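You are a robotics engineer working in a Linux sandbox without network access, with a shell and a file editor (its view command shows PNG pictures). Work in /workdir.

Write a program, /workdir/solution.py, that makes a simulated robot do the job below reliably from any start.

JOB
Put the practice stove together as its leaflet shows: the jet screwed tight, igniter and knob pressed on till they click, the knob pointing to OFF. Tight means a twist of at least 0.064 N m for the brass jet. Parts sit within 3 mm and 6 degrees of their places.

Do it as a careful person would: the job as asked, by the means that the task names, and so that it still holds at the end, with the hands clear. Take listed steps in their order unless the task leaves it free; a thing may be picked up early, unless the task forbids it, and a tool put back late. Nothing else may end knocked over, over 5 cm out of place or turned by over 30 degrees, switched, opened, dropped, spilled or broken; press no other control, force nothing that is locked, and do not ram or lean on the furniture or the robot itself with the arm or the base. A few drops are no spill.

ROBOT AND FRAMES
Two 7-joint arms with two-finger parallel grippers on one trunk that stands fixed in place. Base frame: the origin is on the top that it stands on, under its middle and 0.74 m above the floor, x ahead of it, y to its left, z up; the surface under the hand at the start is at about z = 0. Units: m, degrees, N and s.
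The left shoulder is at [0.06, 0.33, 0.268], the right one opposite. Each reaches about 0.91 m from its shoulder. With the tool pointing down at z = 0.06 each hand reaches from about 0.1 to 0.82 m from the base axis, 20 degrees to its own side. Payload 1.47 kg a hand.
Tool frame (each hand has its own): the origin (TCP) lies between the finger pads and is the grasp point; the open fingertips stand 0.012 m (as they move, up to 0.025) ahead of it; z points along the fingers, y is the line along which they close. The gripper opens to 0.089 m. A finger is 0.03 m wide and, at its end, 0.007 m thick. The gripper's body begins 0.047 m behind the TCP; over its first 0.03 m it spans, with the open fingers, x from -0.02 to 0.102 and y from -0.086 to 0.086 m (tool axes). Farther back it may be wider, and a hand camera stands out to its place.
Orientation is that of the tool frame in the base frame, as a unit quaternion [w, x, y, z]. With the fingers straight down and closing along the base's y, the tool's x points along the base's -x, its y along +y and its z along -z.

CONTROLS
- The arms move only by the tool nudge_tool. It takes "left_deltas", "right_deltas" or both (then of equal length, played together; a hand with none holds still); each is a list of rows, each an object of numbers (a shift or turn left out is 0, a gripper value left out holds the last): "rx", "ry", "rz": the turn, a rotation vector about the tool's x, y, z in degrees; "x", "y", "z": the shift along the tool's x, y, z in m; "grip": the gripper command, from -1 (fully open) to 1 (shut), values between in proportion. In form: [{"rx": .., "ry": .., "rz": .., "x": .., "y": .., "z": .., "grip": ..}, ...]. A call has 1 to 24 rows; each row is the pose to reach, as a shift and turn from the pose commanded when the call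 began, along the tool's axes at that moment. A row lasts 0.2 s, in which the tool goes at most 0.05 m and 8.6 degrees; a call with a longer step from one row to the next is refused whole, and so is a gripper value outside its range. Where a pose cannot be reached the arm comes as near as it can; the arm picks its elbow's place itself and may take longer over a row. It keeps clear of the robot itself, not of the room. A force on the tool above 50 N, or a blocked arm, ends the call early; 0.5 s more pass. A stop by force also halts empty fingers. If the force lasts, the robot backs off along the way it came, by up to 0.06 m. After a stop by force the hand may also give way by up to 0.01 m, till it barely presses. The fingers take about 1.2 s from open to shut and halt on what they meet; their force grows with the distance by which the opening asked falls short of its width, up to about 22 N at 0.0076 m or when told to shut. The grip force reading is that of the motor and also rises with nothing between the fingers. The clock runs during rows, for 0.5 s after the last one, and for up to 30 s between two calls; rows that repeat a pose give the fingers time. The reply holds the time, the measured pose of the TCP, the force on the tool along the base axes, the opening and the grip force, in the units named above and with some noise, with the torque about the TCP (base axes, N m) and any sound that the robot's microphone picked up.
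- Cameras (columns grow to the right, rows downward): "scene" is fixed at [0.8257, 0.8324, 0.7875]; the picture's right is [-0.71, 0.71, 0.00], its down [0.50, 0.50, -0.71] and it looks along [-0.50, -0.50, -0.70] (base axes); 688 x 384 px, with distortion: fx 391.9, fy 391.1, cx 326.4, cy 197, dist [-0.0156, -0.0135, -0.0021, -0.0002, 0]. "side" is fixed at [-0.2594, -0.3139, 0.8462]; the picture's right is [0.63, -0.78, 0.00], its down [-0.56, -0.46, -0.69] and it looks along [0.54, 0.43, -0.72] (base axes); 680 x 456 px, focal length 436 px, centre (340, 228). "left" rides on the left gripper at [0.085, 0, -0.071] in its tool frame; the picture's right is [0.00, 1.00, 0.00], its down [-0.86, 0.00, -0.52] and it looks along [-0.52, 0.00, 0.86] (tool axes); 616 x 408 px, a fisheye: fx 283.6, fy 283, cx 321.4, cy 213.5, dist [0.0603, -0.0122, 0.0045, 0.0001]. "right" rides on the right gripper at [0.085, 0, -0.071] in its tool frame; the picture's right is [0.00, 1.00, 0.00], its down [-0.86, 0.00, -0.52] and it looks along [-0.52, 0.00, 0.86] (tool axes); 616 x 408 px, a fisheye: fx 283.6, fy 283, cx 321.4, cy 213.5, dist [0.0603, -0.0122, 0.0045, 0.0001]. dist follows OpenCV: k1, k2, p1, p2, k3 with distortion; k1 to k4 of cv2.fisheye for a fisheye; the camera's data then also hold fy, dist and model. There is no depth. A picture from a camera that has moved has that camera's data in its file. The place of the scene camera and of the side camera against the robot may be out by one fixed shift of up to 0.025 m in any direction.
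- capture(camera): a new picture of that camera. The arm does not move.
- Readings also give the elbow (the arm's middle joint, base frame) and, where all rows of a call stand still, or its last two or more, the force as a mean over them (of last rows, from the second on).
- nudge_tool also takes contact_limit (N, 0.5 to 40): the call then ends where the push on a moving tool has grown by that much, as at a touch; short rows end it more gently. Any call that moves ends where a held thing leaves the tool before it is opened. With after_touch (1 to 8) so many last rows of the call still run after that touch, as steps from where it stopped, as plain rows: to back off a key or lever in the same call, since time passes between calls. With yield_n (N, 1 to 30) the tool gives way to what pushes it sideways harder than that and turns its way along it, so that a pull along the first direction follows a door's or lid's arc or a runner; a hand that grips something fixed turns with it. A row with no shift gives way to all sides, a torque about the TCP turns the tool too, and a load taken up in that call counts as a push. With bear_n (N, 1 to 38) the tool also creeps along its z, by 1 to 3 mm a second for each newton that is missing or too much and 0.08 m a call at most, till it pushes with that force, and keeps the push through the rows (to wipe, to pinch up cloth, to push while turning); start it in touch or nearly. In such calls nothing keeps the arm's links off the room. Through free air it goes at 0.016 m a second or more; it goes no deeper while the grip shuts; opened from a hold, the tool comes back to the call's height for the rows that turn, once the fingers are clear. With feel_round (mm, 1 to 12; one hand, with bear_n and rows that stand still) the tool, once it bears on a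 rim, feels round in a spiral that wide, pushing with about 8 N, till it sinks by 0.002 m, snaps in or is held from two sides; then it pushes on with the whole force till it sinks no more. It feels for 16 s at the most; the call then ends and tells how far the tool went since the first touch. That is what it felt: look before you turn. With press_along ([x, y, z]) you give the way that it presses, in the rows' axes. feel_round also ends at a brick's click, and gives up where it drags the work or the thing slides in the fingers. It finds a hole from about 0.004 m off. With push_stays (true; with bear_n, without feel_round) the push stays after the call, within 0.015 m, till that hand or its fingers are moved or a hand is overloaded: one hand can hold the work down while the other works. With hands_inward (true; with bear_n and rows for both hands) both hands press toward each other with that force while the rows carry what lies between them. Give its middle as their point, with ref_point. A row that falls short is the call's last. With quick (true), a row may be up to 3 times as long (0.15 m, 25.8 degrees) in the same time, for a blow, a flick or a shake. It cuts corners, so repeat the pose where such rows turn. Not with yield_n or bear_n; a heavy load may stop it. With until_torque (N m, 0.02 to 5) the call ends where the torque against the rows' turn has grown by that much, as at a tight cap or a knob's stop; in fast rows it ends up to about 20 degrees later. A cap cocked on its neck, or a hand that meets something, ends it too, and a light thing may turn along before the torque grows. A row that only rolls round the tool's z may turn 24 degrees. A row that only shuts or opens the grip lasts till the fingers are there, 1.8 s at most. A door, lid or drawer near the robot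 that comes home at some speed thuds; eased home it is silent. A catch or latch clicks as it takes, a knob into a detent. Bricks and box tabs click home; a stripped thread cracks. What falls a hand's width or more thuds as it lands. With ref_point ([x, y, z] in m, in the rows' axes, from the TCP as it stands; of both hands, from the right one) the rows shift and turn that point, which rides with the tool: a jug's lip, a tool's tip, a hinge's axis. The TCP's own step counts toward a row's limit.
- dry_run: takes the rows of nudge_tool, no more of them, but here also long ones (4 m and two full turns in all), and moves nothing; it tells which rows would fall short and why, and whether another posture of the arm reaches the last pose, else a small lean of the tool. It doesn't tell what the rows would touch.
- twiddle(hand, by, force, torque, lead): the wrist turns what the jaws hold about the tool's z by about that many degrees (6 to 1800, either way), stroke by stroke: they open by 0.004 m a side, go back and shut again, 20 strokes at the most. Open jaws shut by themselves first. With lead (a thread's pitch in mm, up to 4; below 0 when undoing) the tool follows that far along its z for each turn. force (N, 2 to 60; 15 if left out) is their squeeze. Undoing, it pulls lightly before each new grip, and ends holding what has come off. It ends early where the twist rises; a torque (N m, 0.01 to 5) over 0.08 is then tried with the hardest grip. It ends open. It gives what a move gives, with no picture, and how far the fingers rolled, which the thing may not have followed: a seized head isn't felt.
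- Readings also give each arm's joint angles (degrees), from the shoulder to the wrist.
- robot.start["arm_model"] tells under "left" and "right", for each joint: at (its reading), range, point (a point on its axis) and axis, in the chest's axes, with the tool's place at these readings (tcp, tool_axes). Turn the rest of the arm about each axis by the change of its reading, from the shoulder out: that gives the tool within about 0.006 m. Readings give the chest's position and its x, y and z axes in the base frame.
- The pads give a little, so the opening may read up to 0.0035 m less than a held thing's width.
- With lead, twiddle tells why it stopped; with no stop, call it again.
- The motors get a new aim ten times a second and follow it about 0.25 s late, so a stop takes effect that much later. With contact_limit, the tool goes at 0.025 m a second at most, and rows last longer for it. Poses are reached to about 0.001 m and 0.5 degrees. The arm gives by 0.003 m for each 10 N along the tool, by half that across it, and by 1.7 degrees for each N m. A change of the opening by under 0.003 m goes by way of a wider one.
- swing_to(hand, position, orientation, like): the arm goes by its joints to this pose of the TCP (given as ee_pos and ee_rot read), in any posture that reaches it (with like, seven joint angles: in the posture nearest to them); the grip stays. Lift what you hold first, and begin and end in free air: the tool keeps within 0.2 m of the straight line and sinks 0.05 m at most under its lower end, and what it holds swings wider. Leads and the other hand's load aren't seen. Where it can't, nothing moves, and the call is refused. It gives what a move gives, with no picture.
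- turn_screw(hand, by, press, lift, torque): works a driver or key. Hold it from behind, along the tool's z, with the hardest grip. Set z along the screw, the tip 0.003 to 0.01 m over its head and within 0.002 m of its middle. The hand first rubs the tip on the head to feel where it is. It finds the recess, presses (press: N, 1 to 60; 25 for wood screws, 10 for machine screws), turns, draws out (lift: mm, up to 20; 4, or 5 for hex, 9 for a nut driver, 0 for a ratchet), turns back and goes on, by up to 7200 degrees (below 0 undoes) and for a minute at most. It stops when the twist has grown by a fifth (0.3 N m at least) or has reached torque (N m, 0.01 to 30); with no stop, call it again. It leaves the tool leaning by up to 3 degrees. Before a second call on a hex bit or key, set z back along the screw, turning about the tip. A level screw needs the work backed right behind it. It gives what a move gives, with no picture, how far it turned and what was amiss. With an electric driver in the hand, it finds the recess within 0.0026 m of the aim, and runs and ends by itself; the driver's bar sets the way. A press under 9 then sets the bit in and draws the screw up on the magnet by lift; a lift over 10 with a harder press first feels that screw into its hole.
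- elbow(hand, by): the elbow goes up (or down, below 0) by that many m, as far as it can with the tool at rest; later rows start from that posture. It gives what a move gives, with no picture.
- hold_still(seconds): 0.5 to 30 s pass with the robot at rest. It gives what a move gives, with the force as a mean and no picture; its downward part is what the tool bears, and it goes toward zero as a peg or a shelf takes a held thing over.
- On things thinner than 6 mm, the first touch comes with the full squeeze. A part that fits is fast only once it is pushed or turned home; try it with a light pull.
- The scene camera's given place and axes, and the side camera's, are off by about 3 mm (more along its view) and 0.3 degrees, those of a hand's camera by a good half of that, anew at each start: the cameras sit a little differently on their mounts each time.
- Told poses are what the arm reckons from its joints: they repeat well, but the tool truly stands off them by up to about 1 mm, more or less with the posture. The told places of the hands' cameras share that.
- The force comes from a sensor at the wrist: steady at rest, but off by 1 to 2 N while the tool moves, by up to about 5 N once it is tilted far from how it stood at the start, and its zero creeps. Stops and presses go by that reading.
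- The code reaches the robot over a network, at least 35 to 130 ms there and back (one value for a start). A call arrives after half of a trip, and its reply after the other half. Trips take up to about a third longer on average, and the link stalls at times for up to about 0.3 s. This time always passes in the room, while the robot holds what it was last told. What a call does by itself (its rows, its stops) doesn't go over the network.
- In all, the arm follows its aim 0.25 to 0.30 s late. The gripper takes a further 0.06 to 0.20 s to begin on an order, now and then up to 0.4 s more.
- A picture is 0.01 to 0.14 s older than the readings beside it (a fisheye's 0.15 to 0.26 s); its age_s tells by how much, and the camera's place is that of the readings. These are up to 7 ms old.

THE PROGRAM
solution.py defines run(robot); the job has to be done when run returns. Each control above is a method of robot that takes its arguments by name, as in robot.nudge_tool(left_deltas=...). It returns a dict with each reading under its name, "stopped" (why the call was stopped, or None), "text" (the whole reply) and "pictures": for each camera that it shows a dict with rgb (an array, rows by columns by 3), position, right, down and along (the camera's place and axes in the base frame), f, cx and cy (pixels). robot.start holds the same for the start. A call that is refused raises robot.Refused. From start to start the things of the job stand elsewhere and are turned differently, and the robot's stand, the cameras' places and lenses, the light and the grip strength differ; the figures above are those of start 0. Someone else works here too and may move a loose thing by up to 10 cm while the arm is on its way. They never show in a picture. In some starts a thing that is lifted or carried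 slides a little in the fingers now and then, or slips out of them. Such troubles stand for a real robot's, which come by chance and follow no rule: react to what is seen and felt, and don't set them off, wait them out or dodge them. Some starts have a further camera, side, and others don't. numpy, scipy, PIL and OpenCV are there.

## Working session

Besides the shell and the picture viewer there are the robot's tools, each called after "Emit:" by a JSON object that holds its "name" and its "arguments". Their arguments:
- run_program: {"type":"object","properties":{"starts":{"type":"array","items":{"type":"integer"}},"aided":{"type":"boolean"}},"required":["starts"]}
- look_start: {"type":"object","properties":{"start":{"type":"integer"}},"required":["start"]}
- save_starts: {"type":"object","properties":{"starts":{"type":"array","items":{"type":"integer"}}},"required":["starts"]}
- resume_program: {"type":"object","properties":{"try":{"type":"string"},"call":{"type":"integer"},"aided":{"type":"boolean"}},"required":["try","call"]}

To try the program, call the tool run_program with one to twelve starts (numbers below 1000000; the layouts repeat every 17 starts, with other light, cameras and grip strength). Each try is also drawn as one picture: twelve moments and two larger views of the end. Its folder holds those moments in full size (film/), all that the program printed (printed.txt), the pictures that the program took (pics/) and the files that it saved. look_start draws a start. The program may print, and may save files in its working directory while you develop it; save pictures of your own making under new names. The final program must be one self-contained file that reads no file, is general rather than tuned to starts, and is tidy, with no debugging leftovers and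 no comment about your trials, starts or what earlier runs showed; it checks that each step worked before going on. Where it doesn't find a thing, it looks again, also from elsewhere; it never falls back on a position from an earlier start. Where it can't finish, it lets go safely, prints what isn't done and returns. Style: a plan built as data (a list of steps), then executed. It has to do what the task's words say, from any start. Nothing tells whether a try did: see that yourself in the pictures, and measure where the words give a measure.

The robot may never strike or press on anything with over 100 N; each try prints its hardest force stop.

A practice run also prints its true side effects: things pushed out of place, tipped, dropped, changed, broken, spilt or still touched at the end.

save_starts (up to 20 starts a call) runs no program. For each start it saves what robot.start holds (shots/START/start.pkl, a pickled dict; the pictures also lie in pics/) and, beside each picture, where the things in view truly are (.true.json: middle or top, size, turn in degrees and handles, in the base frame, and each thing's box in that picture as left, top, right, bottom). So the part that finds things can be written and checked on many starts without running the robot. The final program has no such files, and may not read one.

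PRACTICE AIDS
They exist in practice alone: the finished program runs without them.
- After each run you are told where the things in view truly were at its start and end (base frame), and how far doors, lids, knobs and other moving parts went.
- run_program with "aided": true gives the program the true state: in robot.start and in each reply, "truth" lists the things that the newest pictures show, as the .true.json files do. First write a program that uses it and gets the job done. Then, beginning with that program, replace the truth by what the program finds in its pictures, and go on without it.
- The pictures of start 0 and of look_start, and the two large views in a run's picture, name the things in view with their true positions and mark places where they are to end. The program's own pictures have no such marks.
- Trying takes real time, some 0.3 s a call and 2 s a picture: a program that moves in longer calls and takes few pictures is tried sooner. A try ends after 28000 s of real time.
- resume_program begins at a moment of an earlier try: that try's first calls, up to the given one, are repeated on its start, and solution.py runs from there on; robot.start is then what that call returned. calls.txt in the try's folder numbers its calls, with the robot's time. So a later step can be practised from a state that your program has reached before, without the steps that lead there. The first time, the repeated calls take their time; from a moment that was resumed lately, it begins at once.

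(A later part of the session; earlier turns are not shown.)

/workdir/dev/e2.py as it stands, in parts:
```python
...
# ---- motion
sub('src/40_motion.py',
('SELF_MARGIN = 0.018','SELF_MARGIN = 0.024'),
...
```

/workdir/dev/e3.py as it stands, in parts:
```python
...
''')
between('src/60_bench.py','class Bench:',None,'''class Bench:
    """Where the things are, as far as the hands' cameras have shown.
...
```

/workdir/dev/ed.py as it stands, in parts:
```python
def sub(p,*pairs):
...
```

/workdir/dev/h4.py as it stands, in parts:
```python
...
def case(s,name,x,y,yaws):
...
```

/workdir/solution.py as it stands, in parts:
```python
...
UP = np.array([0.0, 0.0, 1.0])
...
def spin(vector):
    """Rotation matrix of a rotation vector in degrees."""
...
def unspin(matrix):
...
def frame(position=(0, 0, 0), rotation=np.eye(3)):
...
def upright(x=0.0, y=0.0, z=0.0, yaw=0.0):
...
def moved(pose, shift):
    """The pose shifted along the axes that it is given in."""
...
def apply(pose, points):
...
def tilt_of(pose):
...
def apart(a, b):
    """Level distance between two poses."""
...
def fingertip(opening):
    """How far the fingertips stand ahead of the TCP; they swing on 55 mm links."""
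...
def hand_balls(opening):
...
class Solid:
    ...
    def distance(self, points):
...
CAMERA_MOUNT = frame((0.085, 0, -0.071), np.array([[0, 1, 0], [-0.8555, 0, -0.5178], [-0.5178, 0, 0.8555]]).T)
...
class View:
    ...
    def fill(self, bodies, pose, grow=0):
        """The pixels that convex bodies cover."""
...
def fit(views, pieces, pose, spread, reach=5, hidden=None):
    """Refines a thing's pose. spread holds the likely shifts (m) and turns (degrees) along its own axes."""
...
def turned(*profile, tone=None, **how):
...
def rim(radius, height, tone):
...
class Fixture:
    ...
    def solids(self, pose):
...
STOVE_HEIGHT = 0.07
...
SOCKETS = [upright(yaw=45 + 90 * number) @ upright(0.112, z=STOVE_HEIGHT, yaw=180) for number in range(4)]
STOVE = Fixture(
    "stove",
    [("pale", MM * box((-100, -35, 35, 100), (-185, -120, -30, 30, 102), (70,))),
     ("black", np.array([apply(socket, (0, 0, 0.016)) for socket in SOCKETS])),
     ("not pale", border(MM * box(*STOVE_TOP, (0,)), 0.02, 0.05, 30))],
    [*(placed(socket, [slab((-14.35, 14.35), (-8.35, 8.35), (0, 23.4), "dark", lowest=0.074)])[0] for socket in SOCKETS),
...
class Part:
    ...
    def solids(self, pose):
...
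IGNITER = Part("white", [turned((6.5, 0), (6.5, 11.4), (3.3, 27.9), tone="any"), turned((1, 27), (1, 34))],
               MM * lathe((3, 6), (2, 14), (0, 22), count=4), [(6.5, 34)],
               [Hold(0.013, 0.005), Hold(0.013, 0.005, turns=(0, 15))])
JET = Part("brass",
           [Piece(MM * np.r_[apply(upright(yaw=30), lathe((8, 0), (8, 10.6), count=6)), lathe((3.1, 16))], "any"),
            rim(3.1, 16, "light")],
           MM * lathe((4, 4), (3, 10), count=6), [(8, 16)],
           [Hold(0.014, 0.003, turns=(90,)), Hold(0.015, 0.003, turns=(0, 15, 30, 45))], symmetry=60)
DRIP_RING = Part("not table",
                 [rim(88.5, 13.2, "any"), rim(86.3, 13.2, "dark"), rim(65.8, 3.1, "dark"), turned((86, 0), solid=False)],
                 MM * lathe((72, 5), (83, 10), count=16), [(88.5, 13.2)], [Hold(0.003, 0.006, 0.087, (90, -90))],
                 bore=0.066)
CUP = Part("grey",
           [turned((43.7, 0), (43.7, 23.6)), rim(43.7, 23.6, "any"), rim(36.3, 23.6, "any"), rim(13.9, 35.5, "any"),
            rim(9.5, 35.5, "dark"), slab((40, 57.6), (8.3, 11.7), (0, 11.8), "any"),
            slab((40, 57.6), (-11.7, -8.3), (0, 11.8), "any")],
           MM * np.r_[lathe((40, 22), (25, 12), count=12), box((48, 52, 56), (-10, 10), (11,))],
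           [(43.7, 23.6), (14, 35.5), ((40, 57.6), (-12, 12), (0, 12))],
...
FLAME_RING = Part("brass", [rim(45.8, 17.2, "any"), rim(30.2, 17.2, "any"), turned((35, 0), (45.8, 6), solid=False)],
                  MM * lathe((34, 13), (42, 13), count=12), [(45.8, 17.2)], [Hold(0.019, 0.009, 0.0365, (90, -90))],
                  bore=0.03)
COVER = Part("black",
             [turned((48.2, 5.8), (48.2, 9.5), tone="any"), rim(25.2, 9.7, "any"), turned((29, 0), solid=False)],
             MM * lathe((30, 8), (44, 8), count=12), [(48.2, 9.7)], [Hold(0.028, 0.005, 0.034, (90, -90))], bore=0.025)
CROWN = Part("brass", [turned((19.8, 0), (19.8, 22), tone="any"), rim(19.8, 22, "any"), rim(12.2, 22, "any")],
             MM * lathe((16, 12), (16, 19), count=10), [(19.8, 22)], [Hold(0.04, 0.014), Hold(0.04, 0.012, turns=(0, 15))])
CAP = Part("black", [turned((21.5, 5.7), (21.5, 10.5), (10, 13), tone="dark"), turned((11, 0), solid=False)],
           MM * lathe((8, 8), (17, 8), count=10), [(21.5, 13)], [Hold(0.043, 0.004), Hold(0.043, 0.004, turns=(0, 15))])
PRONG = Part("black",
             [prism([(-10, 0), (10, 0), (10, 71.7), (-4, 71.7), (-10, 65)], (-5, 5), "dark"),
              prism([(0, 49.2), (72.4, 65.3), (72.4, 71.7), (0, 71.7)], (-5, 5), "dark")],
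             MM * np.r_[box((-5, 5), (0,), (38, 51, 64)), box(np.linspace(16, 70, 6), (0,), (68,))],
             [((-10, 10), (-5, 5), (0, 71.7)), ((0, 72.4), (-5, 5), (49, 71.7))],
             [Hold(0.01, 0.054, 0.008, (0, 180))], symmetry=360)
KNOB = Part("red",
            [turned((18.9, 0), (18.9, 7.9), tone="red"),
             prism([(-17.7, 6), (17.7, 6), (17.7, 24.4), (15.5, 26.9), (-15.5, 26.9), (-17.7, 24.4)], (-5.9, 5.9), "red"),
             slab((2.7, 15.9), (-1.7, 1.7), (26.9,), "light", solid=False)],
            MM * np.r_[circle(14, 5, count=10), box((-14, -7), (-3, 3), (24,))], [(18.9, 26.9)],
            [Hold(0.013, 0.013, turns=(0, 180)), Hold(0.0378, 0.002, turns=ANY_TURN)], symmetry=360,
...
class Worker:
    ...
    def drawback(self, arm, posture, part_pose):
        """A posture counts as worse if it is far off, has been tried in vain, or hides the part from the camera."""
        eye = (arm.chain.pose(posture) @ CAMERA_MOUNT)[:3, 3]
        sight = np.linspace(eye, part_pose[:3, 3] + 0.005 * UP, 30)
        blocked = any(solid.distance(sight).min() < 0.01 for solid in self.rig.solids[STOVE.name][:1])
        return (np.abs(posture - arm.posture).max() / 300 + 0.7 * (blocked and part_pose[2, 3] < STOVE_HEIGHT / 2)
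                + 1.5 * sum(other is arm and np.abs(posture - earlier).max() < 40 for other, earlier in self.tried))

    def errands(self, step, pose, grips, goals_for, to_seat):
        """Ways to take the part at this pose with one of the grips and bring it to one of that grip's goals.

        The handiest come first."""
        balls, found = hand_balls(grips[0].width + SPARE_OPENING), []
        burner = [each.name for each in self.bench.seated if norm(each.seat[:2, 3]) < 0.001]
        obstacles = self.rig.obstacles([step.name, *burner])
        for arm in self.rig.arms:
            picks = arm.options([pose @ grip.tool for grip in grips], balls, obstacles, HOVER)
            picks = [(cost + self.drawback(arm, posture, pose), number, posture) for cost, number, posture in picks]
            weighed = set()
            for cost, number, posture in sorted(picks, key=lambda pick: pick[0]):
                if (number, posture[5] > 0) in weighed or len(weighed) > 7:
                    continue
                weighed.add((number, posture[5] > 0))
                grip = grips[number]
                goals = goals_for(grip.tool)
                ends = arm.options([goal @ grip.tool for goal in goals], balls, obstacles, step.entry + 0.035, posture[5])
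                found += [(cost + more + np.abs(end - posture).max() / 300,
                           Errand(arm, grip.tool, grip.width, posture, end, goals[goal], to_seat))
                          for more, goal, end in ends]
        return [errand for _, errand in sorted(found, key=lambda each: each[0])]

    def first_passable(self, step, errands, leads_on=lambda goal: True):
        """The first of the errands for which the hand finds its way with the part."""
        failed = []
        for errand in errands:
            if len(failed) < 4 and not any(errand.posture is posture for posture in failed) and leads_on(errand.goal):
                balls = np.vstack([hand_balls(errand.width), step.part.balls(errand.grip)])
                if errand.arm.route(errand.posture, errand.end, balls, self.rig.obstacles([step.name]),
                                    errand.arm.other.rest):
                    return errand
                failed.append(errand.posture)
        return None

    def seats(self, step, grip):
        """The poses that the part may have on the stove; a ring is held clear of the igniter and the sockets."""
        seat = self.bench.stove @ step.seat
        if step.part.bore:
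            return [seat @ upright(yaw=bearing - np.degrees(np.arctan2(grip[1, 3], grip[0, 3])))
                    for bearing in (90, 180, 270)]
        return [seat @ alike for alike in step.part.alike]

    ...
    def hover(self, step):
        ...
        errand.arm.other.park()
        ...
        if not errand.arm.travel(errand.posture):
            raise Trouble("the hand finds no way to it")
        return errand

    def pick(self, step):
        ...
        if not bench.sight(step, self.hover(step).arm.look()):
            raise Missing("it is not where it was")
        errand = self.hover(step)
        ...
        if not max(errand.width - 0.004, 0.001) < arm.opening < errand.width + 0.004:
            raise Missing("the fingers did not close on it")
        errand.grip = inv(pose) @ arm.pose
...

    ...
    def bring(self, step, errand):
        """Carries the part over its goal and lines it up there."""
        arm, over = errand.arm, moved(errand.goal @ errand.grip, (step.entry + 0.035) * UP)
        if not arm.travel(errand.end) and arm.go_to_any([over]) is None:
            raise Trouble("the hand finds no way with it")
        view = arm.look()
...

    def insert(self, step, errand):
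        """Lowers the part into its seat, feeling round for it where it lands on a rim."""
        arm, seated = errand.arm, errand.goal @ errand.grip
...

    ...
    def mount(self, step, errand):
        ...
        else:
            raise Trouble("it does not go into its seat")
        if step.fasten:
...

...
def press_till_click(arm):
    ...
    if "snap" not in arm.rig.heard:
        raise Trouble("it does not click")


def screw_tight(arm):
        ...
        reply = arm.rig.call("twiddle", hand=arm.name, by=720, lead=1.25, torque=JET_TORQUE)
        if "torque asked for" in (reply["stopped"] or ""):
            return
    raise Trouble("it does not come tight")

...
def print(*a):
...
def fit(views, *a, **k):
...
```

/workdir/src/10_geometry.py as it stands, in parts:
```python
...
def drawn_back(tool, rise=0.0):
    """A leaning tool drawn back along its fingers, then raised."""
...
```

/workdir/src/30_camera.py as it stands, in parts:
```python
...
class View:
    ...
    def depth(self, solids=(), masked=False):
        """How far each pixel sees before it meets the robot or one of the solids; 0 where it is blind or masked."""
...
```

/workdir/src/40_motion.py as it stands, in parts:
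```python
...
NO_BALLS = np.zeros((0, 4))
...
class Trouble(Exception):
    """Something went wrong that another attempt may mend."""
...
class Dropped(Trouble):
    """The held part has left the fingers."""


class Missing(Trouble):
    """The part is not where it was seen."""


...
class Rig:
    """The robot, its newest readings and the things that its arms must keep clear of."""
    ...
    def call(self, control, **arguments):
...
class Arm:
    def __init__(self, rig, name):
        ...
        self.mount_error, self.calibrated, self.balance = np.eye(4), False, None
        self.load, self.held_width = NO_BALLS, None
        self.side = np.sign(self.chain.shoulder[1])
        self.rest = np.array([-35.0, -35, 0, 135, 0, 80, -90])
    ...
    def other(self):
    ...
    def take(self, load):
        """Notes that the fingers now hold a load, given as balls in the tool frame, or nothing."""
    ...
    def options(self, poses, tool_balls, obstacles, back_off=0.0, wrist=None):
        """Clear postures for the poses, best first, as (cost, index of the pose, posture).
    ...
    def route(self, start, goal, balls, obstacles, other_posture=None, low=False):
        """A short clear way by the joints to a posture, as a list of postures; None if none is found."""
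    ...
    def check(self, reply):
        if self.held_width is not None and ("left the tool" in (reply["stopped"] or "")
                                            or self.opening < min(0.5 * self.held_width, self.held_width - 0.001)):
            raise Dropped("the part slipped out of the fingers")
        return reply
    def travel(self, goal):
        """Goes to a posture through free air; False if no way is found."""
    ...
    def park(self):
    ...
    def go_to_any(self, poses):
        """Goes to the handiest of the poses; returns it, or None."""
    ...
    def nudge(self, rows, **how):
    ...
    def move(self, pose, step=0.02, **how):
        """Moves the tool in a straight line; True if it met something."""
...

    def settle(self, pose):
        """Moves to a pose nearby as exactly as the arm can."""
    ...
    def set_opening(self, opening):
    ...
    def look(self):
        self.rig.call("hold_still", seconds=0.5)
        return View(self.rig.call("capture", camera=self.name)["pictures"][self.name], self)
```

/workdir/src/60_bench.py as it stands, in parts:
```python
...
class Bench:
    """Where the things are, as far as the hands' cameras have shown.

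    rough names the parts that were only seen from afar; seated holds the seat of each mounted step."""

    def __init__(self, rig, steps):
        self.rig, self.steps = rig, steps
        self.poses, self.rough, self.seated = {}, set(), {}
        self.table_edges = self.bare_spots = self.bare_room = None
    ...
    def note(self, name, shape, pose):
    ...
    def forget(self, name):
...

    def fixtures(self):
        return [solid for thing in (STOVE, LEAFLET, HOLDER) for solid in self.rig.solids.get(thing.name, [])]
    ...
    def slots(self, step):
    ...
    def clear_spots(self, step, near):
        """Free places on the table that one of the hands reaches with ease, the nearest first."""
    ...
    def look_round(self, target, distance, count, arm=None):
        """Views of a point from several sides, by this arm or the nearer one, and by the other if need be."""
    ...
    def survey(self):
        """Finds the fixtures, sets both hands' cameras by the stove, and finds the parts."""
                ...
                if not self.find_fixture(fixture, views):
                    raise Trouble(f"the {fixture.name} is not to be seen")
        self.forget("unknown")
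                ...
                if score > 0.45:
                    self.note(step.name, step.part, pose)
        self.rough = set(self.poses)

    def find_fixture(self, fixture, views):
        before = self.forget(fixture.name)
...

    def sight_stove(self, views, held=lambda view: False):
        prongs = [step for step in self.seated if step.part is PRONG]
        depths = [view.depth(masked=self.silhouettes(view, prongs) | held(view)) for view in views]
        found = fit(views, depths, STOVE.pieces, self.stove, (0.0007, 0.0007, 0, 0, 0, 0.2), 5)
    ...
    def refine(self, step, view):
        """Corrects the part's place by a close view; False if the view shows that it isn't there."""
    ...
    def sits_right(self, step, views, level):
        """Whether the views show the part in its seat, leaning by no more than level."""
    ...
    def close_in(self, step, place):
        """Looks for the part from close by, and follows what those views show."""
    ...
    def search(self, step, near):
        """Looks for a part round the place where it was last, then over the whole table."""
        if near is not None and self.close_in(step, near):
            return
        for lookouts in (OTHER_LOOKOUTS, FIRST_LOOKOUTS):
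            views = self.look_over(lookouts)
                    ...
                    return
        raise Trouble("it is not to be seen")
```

```bash
cd /workdir/dev; cat > ../src/70_work.py <<'E'
# ---------------------------------------------------------------- choosing how to move a part

HOVER = 0.06
SPARE_OPENING = 0.014


@dataclass
class Errand:
    """An arm hovers in a posture, takes a part from source, and brings it by the posture end to goal.

    planned is the tool's pose in the part's frame, grip the same as it turns out."""
    arm: Arm
    hold: Hold
    planned: np.ndarray
    source: np.ndarray
    posture: np.ndarray
    end: np.ndarray
    goal: np.ndarray
    to_seat: bool
    grip: np.ndarray = None


class Planner:
    """Finds errands for one step's part, and avoids those that have failed."""

    def __init__(self, bench, step):
        self.rig, self.bench, self.step, self.part = bench.rig, bench, step, step.part
        self.failed = []

    def drawback(self, arm, posture, pose, to_seat):
        """A posture counts as worse if it is far off, has been tried in vain, or hides the part from the camera."""
        tried = [each.posture for each in self.failed if each.arm is arm and each.to_seat == to_seat
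                 and each.posture[5] * posture[5] > 0 and apart(each.source, pose) < 0.03]
        if len(tried) > 1:
            return np.inf
        sight = np.linspace((arm.chain.pose(posture) @ CAMERA_MOUNT)[:3, 3], pose[:3, 3] + 0.005 * UP, 30)
        blocked = pose[2, 3] < STOVE_HEIGHT / 2 and self.rig.solids[STOVE.name][0].distance(sight).min() < 0.01
        return (np.abs(posture - arm.posture).max() / 300 + 0.7 * blocked
                + 1.5 * any(np.abs(posture - earlier).max() < 40 for earlier in tried))

    def errands(self, pose, grips, goals_for, to_seat):
        """Ways to take the part at this pose with one of the grips and bring it to one of that grip's goals.

        The handiest come first."""
        balls, found = hand_balls(grips[0][0].width + SPARE_OPENING), []
        burner = [step.name for step, seat in self.bench.seated.items() if norm(seat[:2, 3]) < 0.001]
        obstacles = self.rig.obstacles([self.step.name, *burner])
        for arm in self.rig.arms:
            picks = [(cost + self.drawback(arm, posture, pose, to_seat), number, posture) for cost, number, posture
                     in arm.options([pose @ grip for _, grip in grips], balls, obstacles, HOVER)]
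            weighed = set()
            for cost, number, posture in sorted(picks, key=lambda pick: pick[0]):
                if (number, posture[5] > 0) in weighed or len(weighed) > 7 or np.isinf(cost):
                    continue
                weighed.add((number, posture[5] > 0))
                hold, grip = grips[number]
                goals = goals_for(grip)
                ends = arm.options([goal @ grip for goal in goals], balls, obstacles, self.step.entry + 0.035, posture[5])
                found += [(cost + more + np.abs(end - posture).max() / 300,
                           Errand(arm, hold, grip, pose, posture, end, goals[goal], to_seat)) for more, goal, end in ends]
        return [errand for _, errand in sorted(found, key=lambda each: each[0])]

    def first_passable(self, errands, leads_on=lambda goal: True):
        """The first of the errands for which the hand finds its way with the part."""
        blocked = []
        for errand in errands:
            if len(blocked) < 4 and not any(errand.posture is posture for posture in blocked) and leads_on(errand.goal):
                balls = np.vstack([hand_balls(errand.hold.width), self.part.balls(errand.planned)])
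                if errand.arm.route(errand.posture, errand.end, balls, self.rig.obstacles([self.step.name]),
                                    errand.arm.other.rest):
                    return errand
                blocked.append(errand.posture)
        return None

    def seats(self, grip):
        """The poses that the part may have on the stove; a ring is held clear of the igniter and the sockets."""
        turns = self.part.alike
        if self.part.bore:
            turns = [upright(yaw=bearing - np.degrees(np.arctan2(grip[1, 3], grip[0, 3]))) for bearing in (90, 180, 270)]
        return [seat @ turn for seat in self.bench.seats(self.step) for turn in turns]

    def onward(self, pose):
        """Errands that bring the part to its seat or, if it has fallen over, stand it up on the stove's edge."""
        part = self.part
        errands = self.errands(pose, part.grips(part.holds[:1]), self.seats, True)
        if errands or not part.side_holds or tilt_of(pose) < 20:
            return errands
        if part is PRONG:
            return self.errands(pose, part.grips(part.side_holds), self.seats, True)
        ledges = [upright(*spot, yaw) for spot in self.bench.ledges(self.step) for yaw in range(0, 360, 30)]
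        return self.errands(pose, part.grips(part.side_holds), lambda _: ledges, False)

    def plan(self):
        """An errand onward or, where no grip serves both ends, to a better place."""
        part, pose = self.part, self.bench.poses[self.step.name]
        errand = self.first_passable(self.onward(pose))
        if errand:
            return errand
        rest = max(part.rests, key=lambda rest: rest[2, :3] @ pose[2, :3])
        goals = [upright(*spot, yaw) @ rest for spot in self.bench.clear_spots(self.step, pose[:3, 3])
                 for yaw in range(0, 360, 60)]
        choices = [part.grips([hold], leans) for leans in ((0,), (-8, 8, -15, 15), (-22, 22, -30, 30), (38, 45))
                   for hold in part.holds]
        if part is PRONG and tilt_of(pose) < 45:
            goals = self.bench.slots(self.step)
        elif tilt_of(rest) > 45:
            choices = [part.grips(part.side_holds, leans) for leans in ((0,), (-8, 8), (-15, 15))]
        serves = {}

        def leads_on(goal):
            if id(goal) not in serves:
                serves[id(goal)] = bool(self.onward(goal))
            return serves[id(goal)]

        for grips in choices if goals else ():
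            errand = self.first_passable(self.errands(pose, grips, lambda _: goals, False), leads_on)
            if errand:
                return errand
        self.failed = []
        raise Missing("neither hand can get at it as it seems to lie")


# ---------------------------------------------------------------- moving a part

ATTEMPTS = 12
JET_TORQUE = 0.12
JET_START = 0.0035


class Fitter:
    """Carries out one step, again and again until the part sits right."""

    def __init__(self, bench, step):
        self.rig, self.bench, self.step, self.part = bench.rig, bench, step, step.part
        self.planner, self.errand, self.mounts = Planner(bench, step), None, 0

    def hover(self):
        errand = self.errand = self.planner.plan()
        errand.arm.other.park()
        errand.arm.set_opening(errand.hold.width + SPARE_OPENING)
        if not errand.arm.travel(errand.posture):
            raise Trouble("the hand finds no way to it")
        return errand

    def pick(self):
        """Takes the part and lifts it."""
        bench, step = self.bench, self.step
        if step.name in bench.rough and not bench.sight(step, self.hover().arm.look()):
            raise Missing("it is not where it was")
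        errand = self.hover()
        arm, width = errand.arm, errand.hold.width
        arm.move(drawn_back(errand.source @ errand.planned, HOVER))
        arm.approach(errand.source @ errand.planned)
        if not bench.refine(step, arm.look()):
            raise Missing("it is not where it was")
        errand.source = bench.poses[step.name]
        aim = errand.source @ errand.planned
        short = (aim - arm.pose)[:3, 3] @ aim[:3, 2]
        if short > 0.004:
            raise Trouble("the fingers did not get down to it")
        arm.move(moved(aim, -max(short, 0) * aim[:3, 2]))
        arm.nudge([{"grip": 1}])
        if not max(width - 0.004, 0.001) < arm.opening < width + 0.004:
            raise Missing("the fingers did not close on it")
        off = inv(aim) @ arm.pose
        off[1, 3] *= bool(self.part.bore)
        errand.grip = errand.planned @ off
        bench.forget(step.name)
        arm.take(self.part.balls(errand.grip))
        arm.move(moved(arm.pose, HOVER * UP), 0.01)
        self.measure_grip(arm.look())

    def measure_grip(self, view):
        """Finds how the part now sits between the pads; it may have slid down and turned."""
        errand, depths = self.errand, [view.depth()]
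        pads = view.tool @ frame((0, 0, fingertip(errand.hold.width) - 0.005))
        in_pads, loose = inv(pads) @ view.tool @ inv(errand.grip), 1 if self.part.bore else 0.3
        spread, found = (0.0012, 0.0005, 0.002, 2 * loose, 2.5, 3 if self.part is CUP else loose), []
        for slide, turn in itertools.product((0, 0.005, 0.01, 0.015, 0.02), (0, -8, 8)):
            pose = moved(pads @ frame(rotation=spin((0, turn, 0))) @ in_pads, -slide * UP)
            each = fit([view], depths, self.part.pieces, pose, spread, 6, pads)
            found.append((each.support + 0.06 * (not slide and not turn) - slide, each))
        best = max(found, key=lambda each: each[0])[1]
        if best.support > 0.4:
            errand.grip = inv(best.pose) @ view.tool
            errand.arm.load = self.part.balls(errand.grip)

    def bring(self):
        """Carries the part over its goal and lines it up there."""
        errand, arm = self.errand, self.errand.arm

        def over(rise):
            return moved(errand.goal @ errand.grip, (self.step.entry + rise) * UP)

        if not arm.travel(errand.end) and arm.go_to_any([over(0.035)]) is None:
            raise Trouble("the hand finds no way with it")
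        view = arm.look()
        self.measure_grip(view)
        if errand.to_seat:
            in_stove = inv(self.bench.stove) @ errand.goal
            self.bench.sight_stove([view], view.fill([self.part.corners], view.tool @ inv(errand.grip), 3))
            errand.goal = self.bench.stove @ in_stove
        if norm(unspin(arm.pose[:3, :3].T @ over(0)[:3, :3])) > 5:
            arm.go_to_any([over(0.035)])
        arm.settle(over(0.008))

    def insert(self):
        """Lowers the part into its seat, feeling round for it where it lands on a rim."""
        step, arm, seated = self.step, self.errand.arm, self.errand.goal @ self.errand.grip
        entered = seated[2, 3] + step.entered + self.errand.hold.short
        arm.move(moved(seated, step.lowest * UP), 0.0025, contact_limit=3)
        if arm.pose[2, 3] > entered:
            arm.nudge([{}] * 2, bear_n=step.force, feel_round=5, press_along=(-arm.pose[2, :3]).tolist())
        if arm.pose[2, 3] > entered or apart(arm.pose, seated) > 0.006:
            return False
        if not step.fasten and apart(arm.pose, seated) > 0.0007:
            arm.move(frame((*seated[:2, 3], arm.pose[2, 3] + 0.0005), seated[:3, :3]), 0.001, contact_limit=2)
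        return True

    def work_in(self):
        arm = self.errand.arm
        for _ in range(3):
            self.bring()
            if self.insert():
                return
            arm.move(moved(arm.pose, (self.step.entry + 0.02) * UP), 0.005)
        raise Trouble("it does not go in")

    def let_go(self, pose):
        """Leaves the part at this pose, which is yet to be checked."""
        arm = self.errand.arm
        opening = arm.opening + (0.006 if self.part.bore else 0.01)
        self.bench.note(self.step.name, self.part, pose)
        self.bench.doubt(self.step, pose)
        arm.take(None)
        arm.set_opening(opening)
        arm.withdraw(HOVER)
        self.errand = None

    def set_down(self):
        errand = self.errand
        if self.part is PRONG and tilt_of(errand.goal) < 5:
            self.work_in()
        else:
            self.bring()
            errand.arm.move(moved(errand.goal @ errand.grip, -0.003 * UP), 0.0025, contact_limit=3)
        self.let_go(errand.goal)

    def mount(self):
        """Puts the part into its seat and checks from two sides that it sits right."""
        bench, step, errand = self.bench, self.step, self.errand
        seat, self.rig.heard = inv(bench.stove) @ errand.goal, ""
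        self.work_in()
        if step.fasten:
            step.fasten(errand)
        self.let_go(errand.goal)
        self.mounts += 1
        views = bench.look_round(apply(errand.goal, self.part.core.mean(0)), 0.17, 2, errand.arm)
        bench.sight_stove(views)
        bench.note(step.name, self.part, bench.stove @ seat)
        if not bench.sits_right(step, views, step.level if self.mounts < 3 else 5.5):
            raise Trouble("it does not sit right")
        bench.doubts.pop(step.name)
        bench.seated[step] = seat

    def free_hand(self):
        """After a mishap, puts back what the hand holds, or else lowers it where it is, and draws the hand away."""
        errand, arm = self.errand, self.errand.arm
        if arm.held_width is None:
            self.errand = None
            arm.set_opening(max(arm.opening, errand.hold.width + SPARE_OPENING))
            arm.withdraw(np.clip(0.2 - arm.pose[2, 3], 0, HOVER))
        elif errand.goal is not errand.source:
            errand.goal, errand.end, errand.to_seat = errand.source, errand.posture, False
            arm.move(moved(arm.pose, np.clip(0.17 - arm.pose[2, 3], 0, HOVER) * UP), 0.01)
            self.set_down()
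        else:
            for _ in range(6):
                if arm.move(moved(arm.pose, -0.06 * UP), 0.005, contact_limit=3):
                    break
            self.let_go(arm.pose @ inv(errand.grip))

    def attempt(self):
        self.bench.locate(self.step)
        self.pick()
        if self.errand.to_seat:
            self.mount()
        else:
            self.set_down()

    def learn_from(self, trouble):
        print(f"{self.step.name}: {trouble}")
        if isinstance(trouble, Dropped):
            self.errand.arm.take(None)
            self.bench.doubt(self.step, trouble.tool @ inv(self.errand.grip))
        elif isinstance(trouble, Missing):
            self.bench.doubt(self.step, self.bench.poses[self.step.name])
        elif self.errand:
            self.planner.failed.append(replace(self.errand))

    def perform(self):
        """True once the part is in place; the hand is free in any case."""
        attempts = iter(range(ATTEMPTS))
        while self.step not in self.bench.seated and (self.errand or next(attempts, None) is not None):
            try:
                self.free_hand() if self.errand else self.attempt()
            except Trouble as trouble:
                self.learn_from(trouble)
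        return self.step in self.bench.seated


def press_till_click(errand):
    arm = errand.arm
    for force in (10, 14, 18):
        if "snap" not in arm.rig.heard:
            arm.nudge([{}] * 5, bear_n=force)
    if "snap" not in arm.rig.heard:
        raise Trouble("it does not click")


def screw_tight(errand):
    """Takes a new grip that is square on the thread, then turns until the twist has risen."""
    arm = errand.arm
    arm.take(None)
    arm.set_opening(errand.hold.width + 0.008)
    arm.move(moved(errand.goal @ errand.planned, JET_START * UP))
    for _ in range(4):
        reply = arm.rig.call("twiddle", hand=arm.name, by=720, lead=1.25, torque=JET_TORQUE)
        if "torque asked for" in (reply["stopped"] or ""):
            return
    raise Trouble("it does not come tight")


E
cat > ../src/90_plan.py <<'E'
# ---------------------------------------------------------------- the plan

@dataclass(eq=False)
class Step:
    """A part and the seats that it may take, in the stove's frame.

    It comes straight down from the height entry over the seat, no farther than lowest, and counts as gone in
    below entered. force is the push while it feels for its seat, and level the most that it may lean there."""
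    name: str
    part: Part
    seats: list
    entry: float
    entered: float = 0.003
    lowest: float = -0.004
    force: float = 5.0
    level: float = 4.5
    fasten: object = None


def on_stove(height, x=0.0, y=0.0):
    return [upright(x, y, STOVE_HEIGHT + height)]


PLAN = [
    Step("igniter", IGNITER, on_stove(0, x=0.053), entry=0.012, entered=0.004, force=8, fasten=press_till_click),
    Step("jet", JET, on_stove(0), entry=0.009, entered=0.006, fasten=screw_tight),
    Step("drip ring", DRIP_RING, on_stove(0), entry=0.034, entered=0.007, level=1.2),
    Step("burner cup", CUP, on_stove(0), entry=0.034),
    Step("flame ring", FLAME_RING, on_stove(0.018), entry=0.018),
    Step("flame ring cover", COVER, on_stove(0.030), entry=0.008, lowest=0.0015),
    Step("crown", CROWN, on_stove(0.029), entry=0.012, lowest=-0.001),
    Step("crown cap", CAP, on_stove(0.045), entry=0.008),
    *(Step(f"pan prong {number}", PRONG, SOCKETS, entry=0.026) for number in (1, 2, 3, 4)),
    Step("knob", KNOB, on_stove(0.002, y=-0.15), entry=0.013, entered=0.005, force=8, fasten=press_till_click),
]


def run(robot):
    rig = Rig(robot)
    bench = Bench(rig, PLAN)
    try:
        bench.survey()
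        for step in PLAN:
            if not Fitter(bench, step).perform():
                break
    except (Trouble, Unseen) as trouble:
        print(f"Giving up: {trouble}")
    for arm in rig.arms:
        try:
            arm.park()
        except Trouble as trouble:
            print(trouble)
    left = [step.name for step in PLAN if step not in bench.seated]
    print(f"Not done: {', '.join(left)}" if left else "The stove is put together.")
E
cat > e4.py <<'E'
from ed import *
sub('src/40_motion.py',
('''    """The held part has left the fingers."""
''','''    """The held part has left the fingers, with the tool at about this pose."""

    def __init__(self, tool):
        super().__init__("it slipped out of the fingers")
        self.tool = tool
'''),
('''    """The part is not where it was seen."""
''','''    """The part does not lie as it was thought to."""


class Unseen(Exception):
    """A thing is not found, though it was looked for from everywhere."""
'''),
('''        self.load, self.held_width = NO_BALLS, None
        self.side''','''        self.load, self.held_width, self.checked_at = NO_BALLS, None, self.pose
        self.side'''),
('''        if self.held_width is not None and ("left the tool"''','''        way, self.checked_at = (self.pose - self.checked_at)[:3, 3], self.pose
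        if self.held_width is not None and ("left the tool"'''),
('raise Dropped("the part slipped out of the fingers")','raise Dropped(moved(self.pose, -way / 2))'),
('''    def settle(self, pose):''','''    def approach(self, pose):
        """Comes down to a grip, at the last along the fingers, and stops at a touch."""
        if norm(pose[:2, 2]) < 0.1 or not self.move(drawn_back(pose), 0.005, contact_limit=4):
            self.move(pose, 0.005, contact_limit=4)

    def withdraw(self, rise):
        if norm(self.pose[:2, 2]) > 0.1:
            self.move(drawn_back(self.pose), 0.01)
        self.move(moved(self.pose, rise * UP), 0.01)

    def settle(self, pose):'''),
('''        self.rig.call("hold_still", seconds=0.5)''','''        self.check(self.rig.call("hold_still", seconds=0.5))'''),
)
sub('src/60_bench.py',
('''    rough names the parts that were only seen from afar; seated holds the seat of each mounted step."""''',
'''    rough names the parts that were only seen from afar, doubts holds where to look for those that must be found
    anew, and seated the seat of each step that is done."""'''),
('self.poses, self.rough, self.seated = {}, set(), {}','self.poses, self.rough, self.doubts, self.seated = {}, set(), {}, {}'),
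('''    def fixtures(self):''','''    def doubt(self, step, pose):
        """Notes that the part is to be looked for on whatever lies under this pose."""
        place = apply(pose, step.part.middle)
        over_stove = self.rig.solids[STOVE.name][0].distance(place * (1, 1, 0)) <= 0
        self.doubts[step.name] = np.r_[place[:2], min(place[2], 0.11 if over_stove else 0.03)]

    def fixtures(self):'''),
('raise Trouble(f"the {fixture.name} is not to be seen")','raise Unseen(f"the {fixture.name} is not to be seen")'),
('''                    self.note(step.name, step.part, pose)
        self.rough''','''                    self.note(step.name, step.part, pose)
                    if step.part.marks:
                        self.doubt(step, pose)
        self.rough'''),
('def sight_stove(self, views, held=lambda view: False):','def sight_stove(self, views, held=False):'),
('| held(view))','| held)'),
('''        if near is not None and self.close_in(step, near):
            return
        for lookouts''','''        if near is not None and self.close_in(step, near):
            return
        for lookouts'''),
('''        raise Trouble("it is not to be seen")
''','''        raise Unseen(f"the {step.name} is not to be seen")

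    def locate(self, step):
        if step.name in self.doubts or step.name not in self.poses:
            self.search(step, self.doubts.get(step.name))
            self.doubts.pop(step.name, None)
'''),
)
E
python3 e4.py; ./build.sh; python3 -m pyflakes ../solution.py 2>&1 | head
```

```text
python3.13: No module named pyflakes
```

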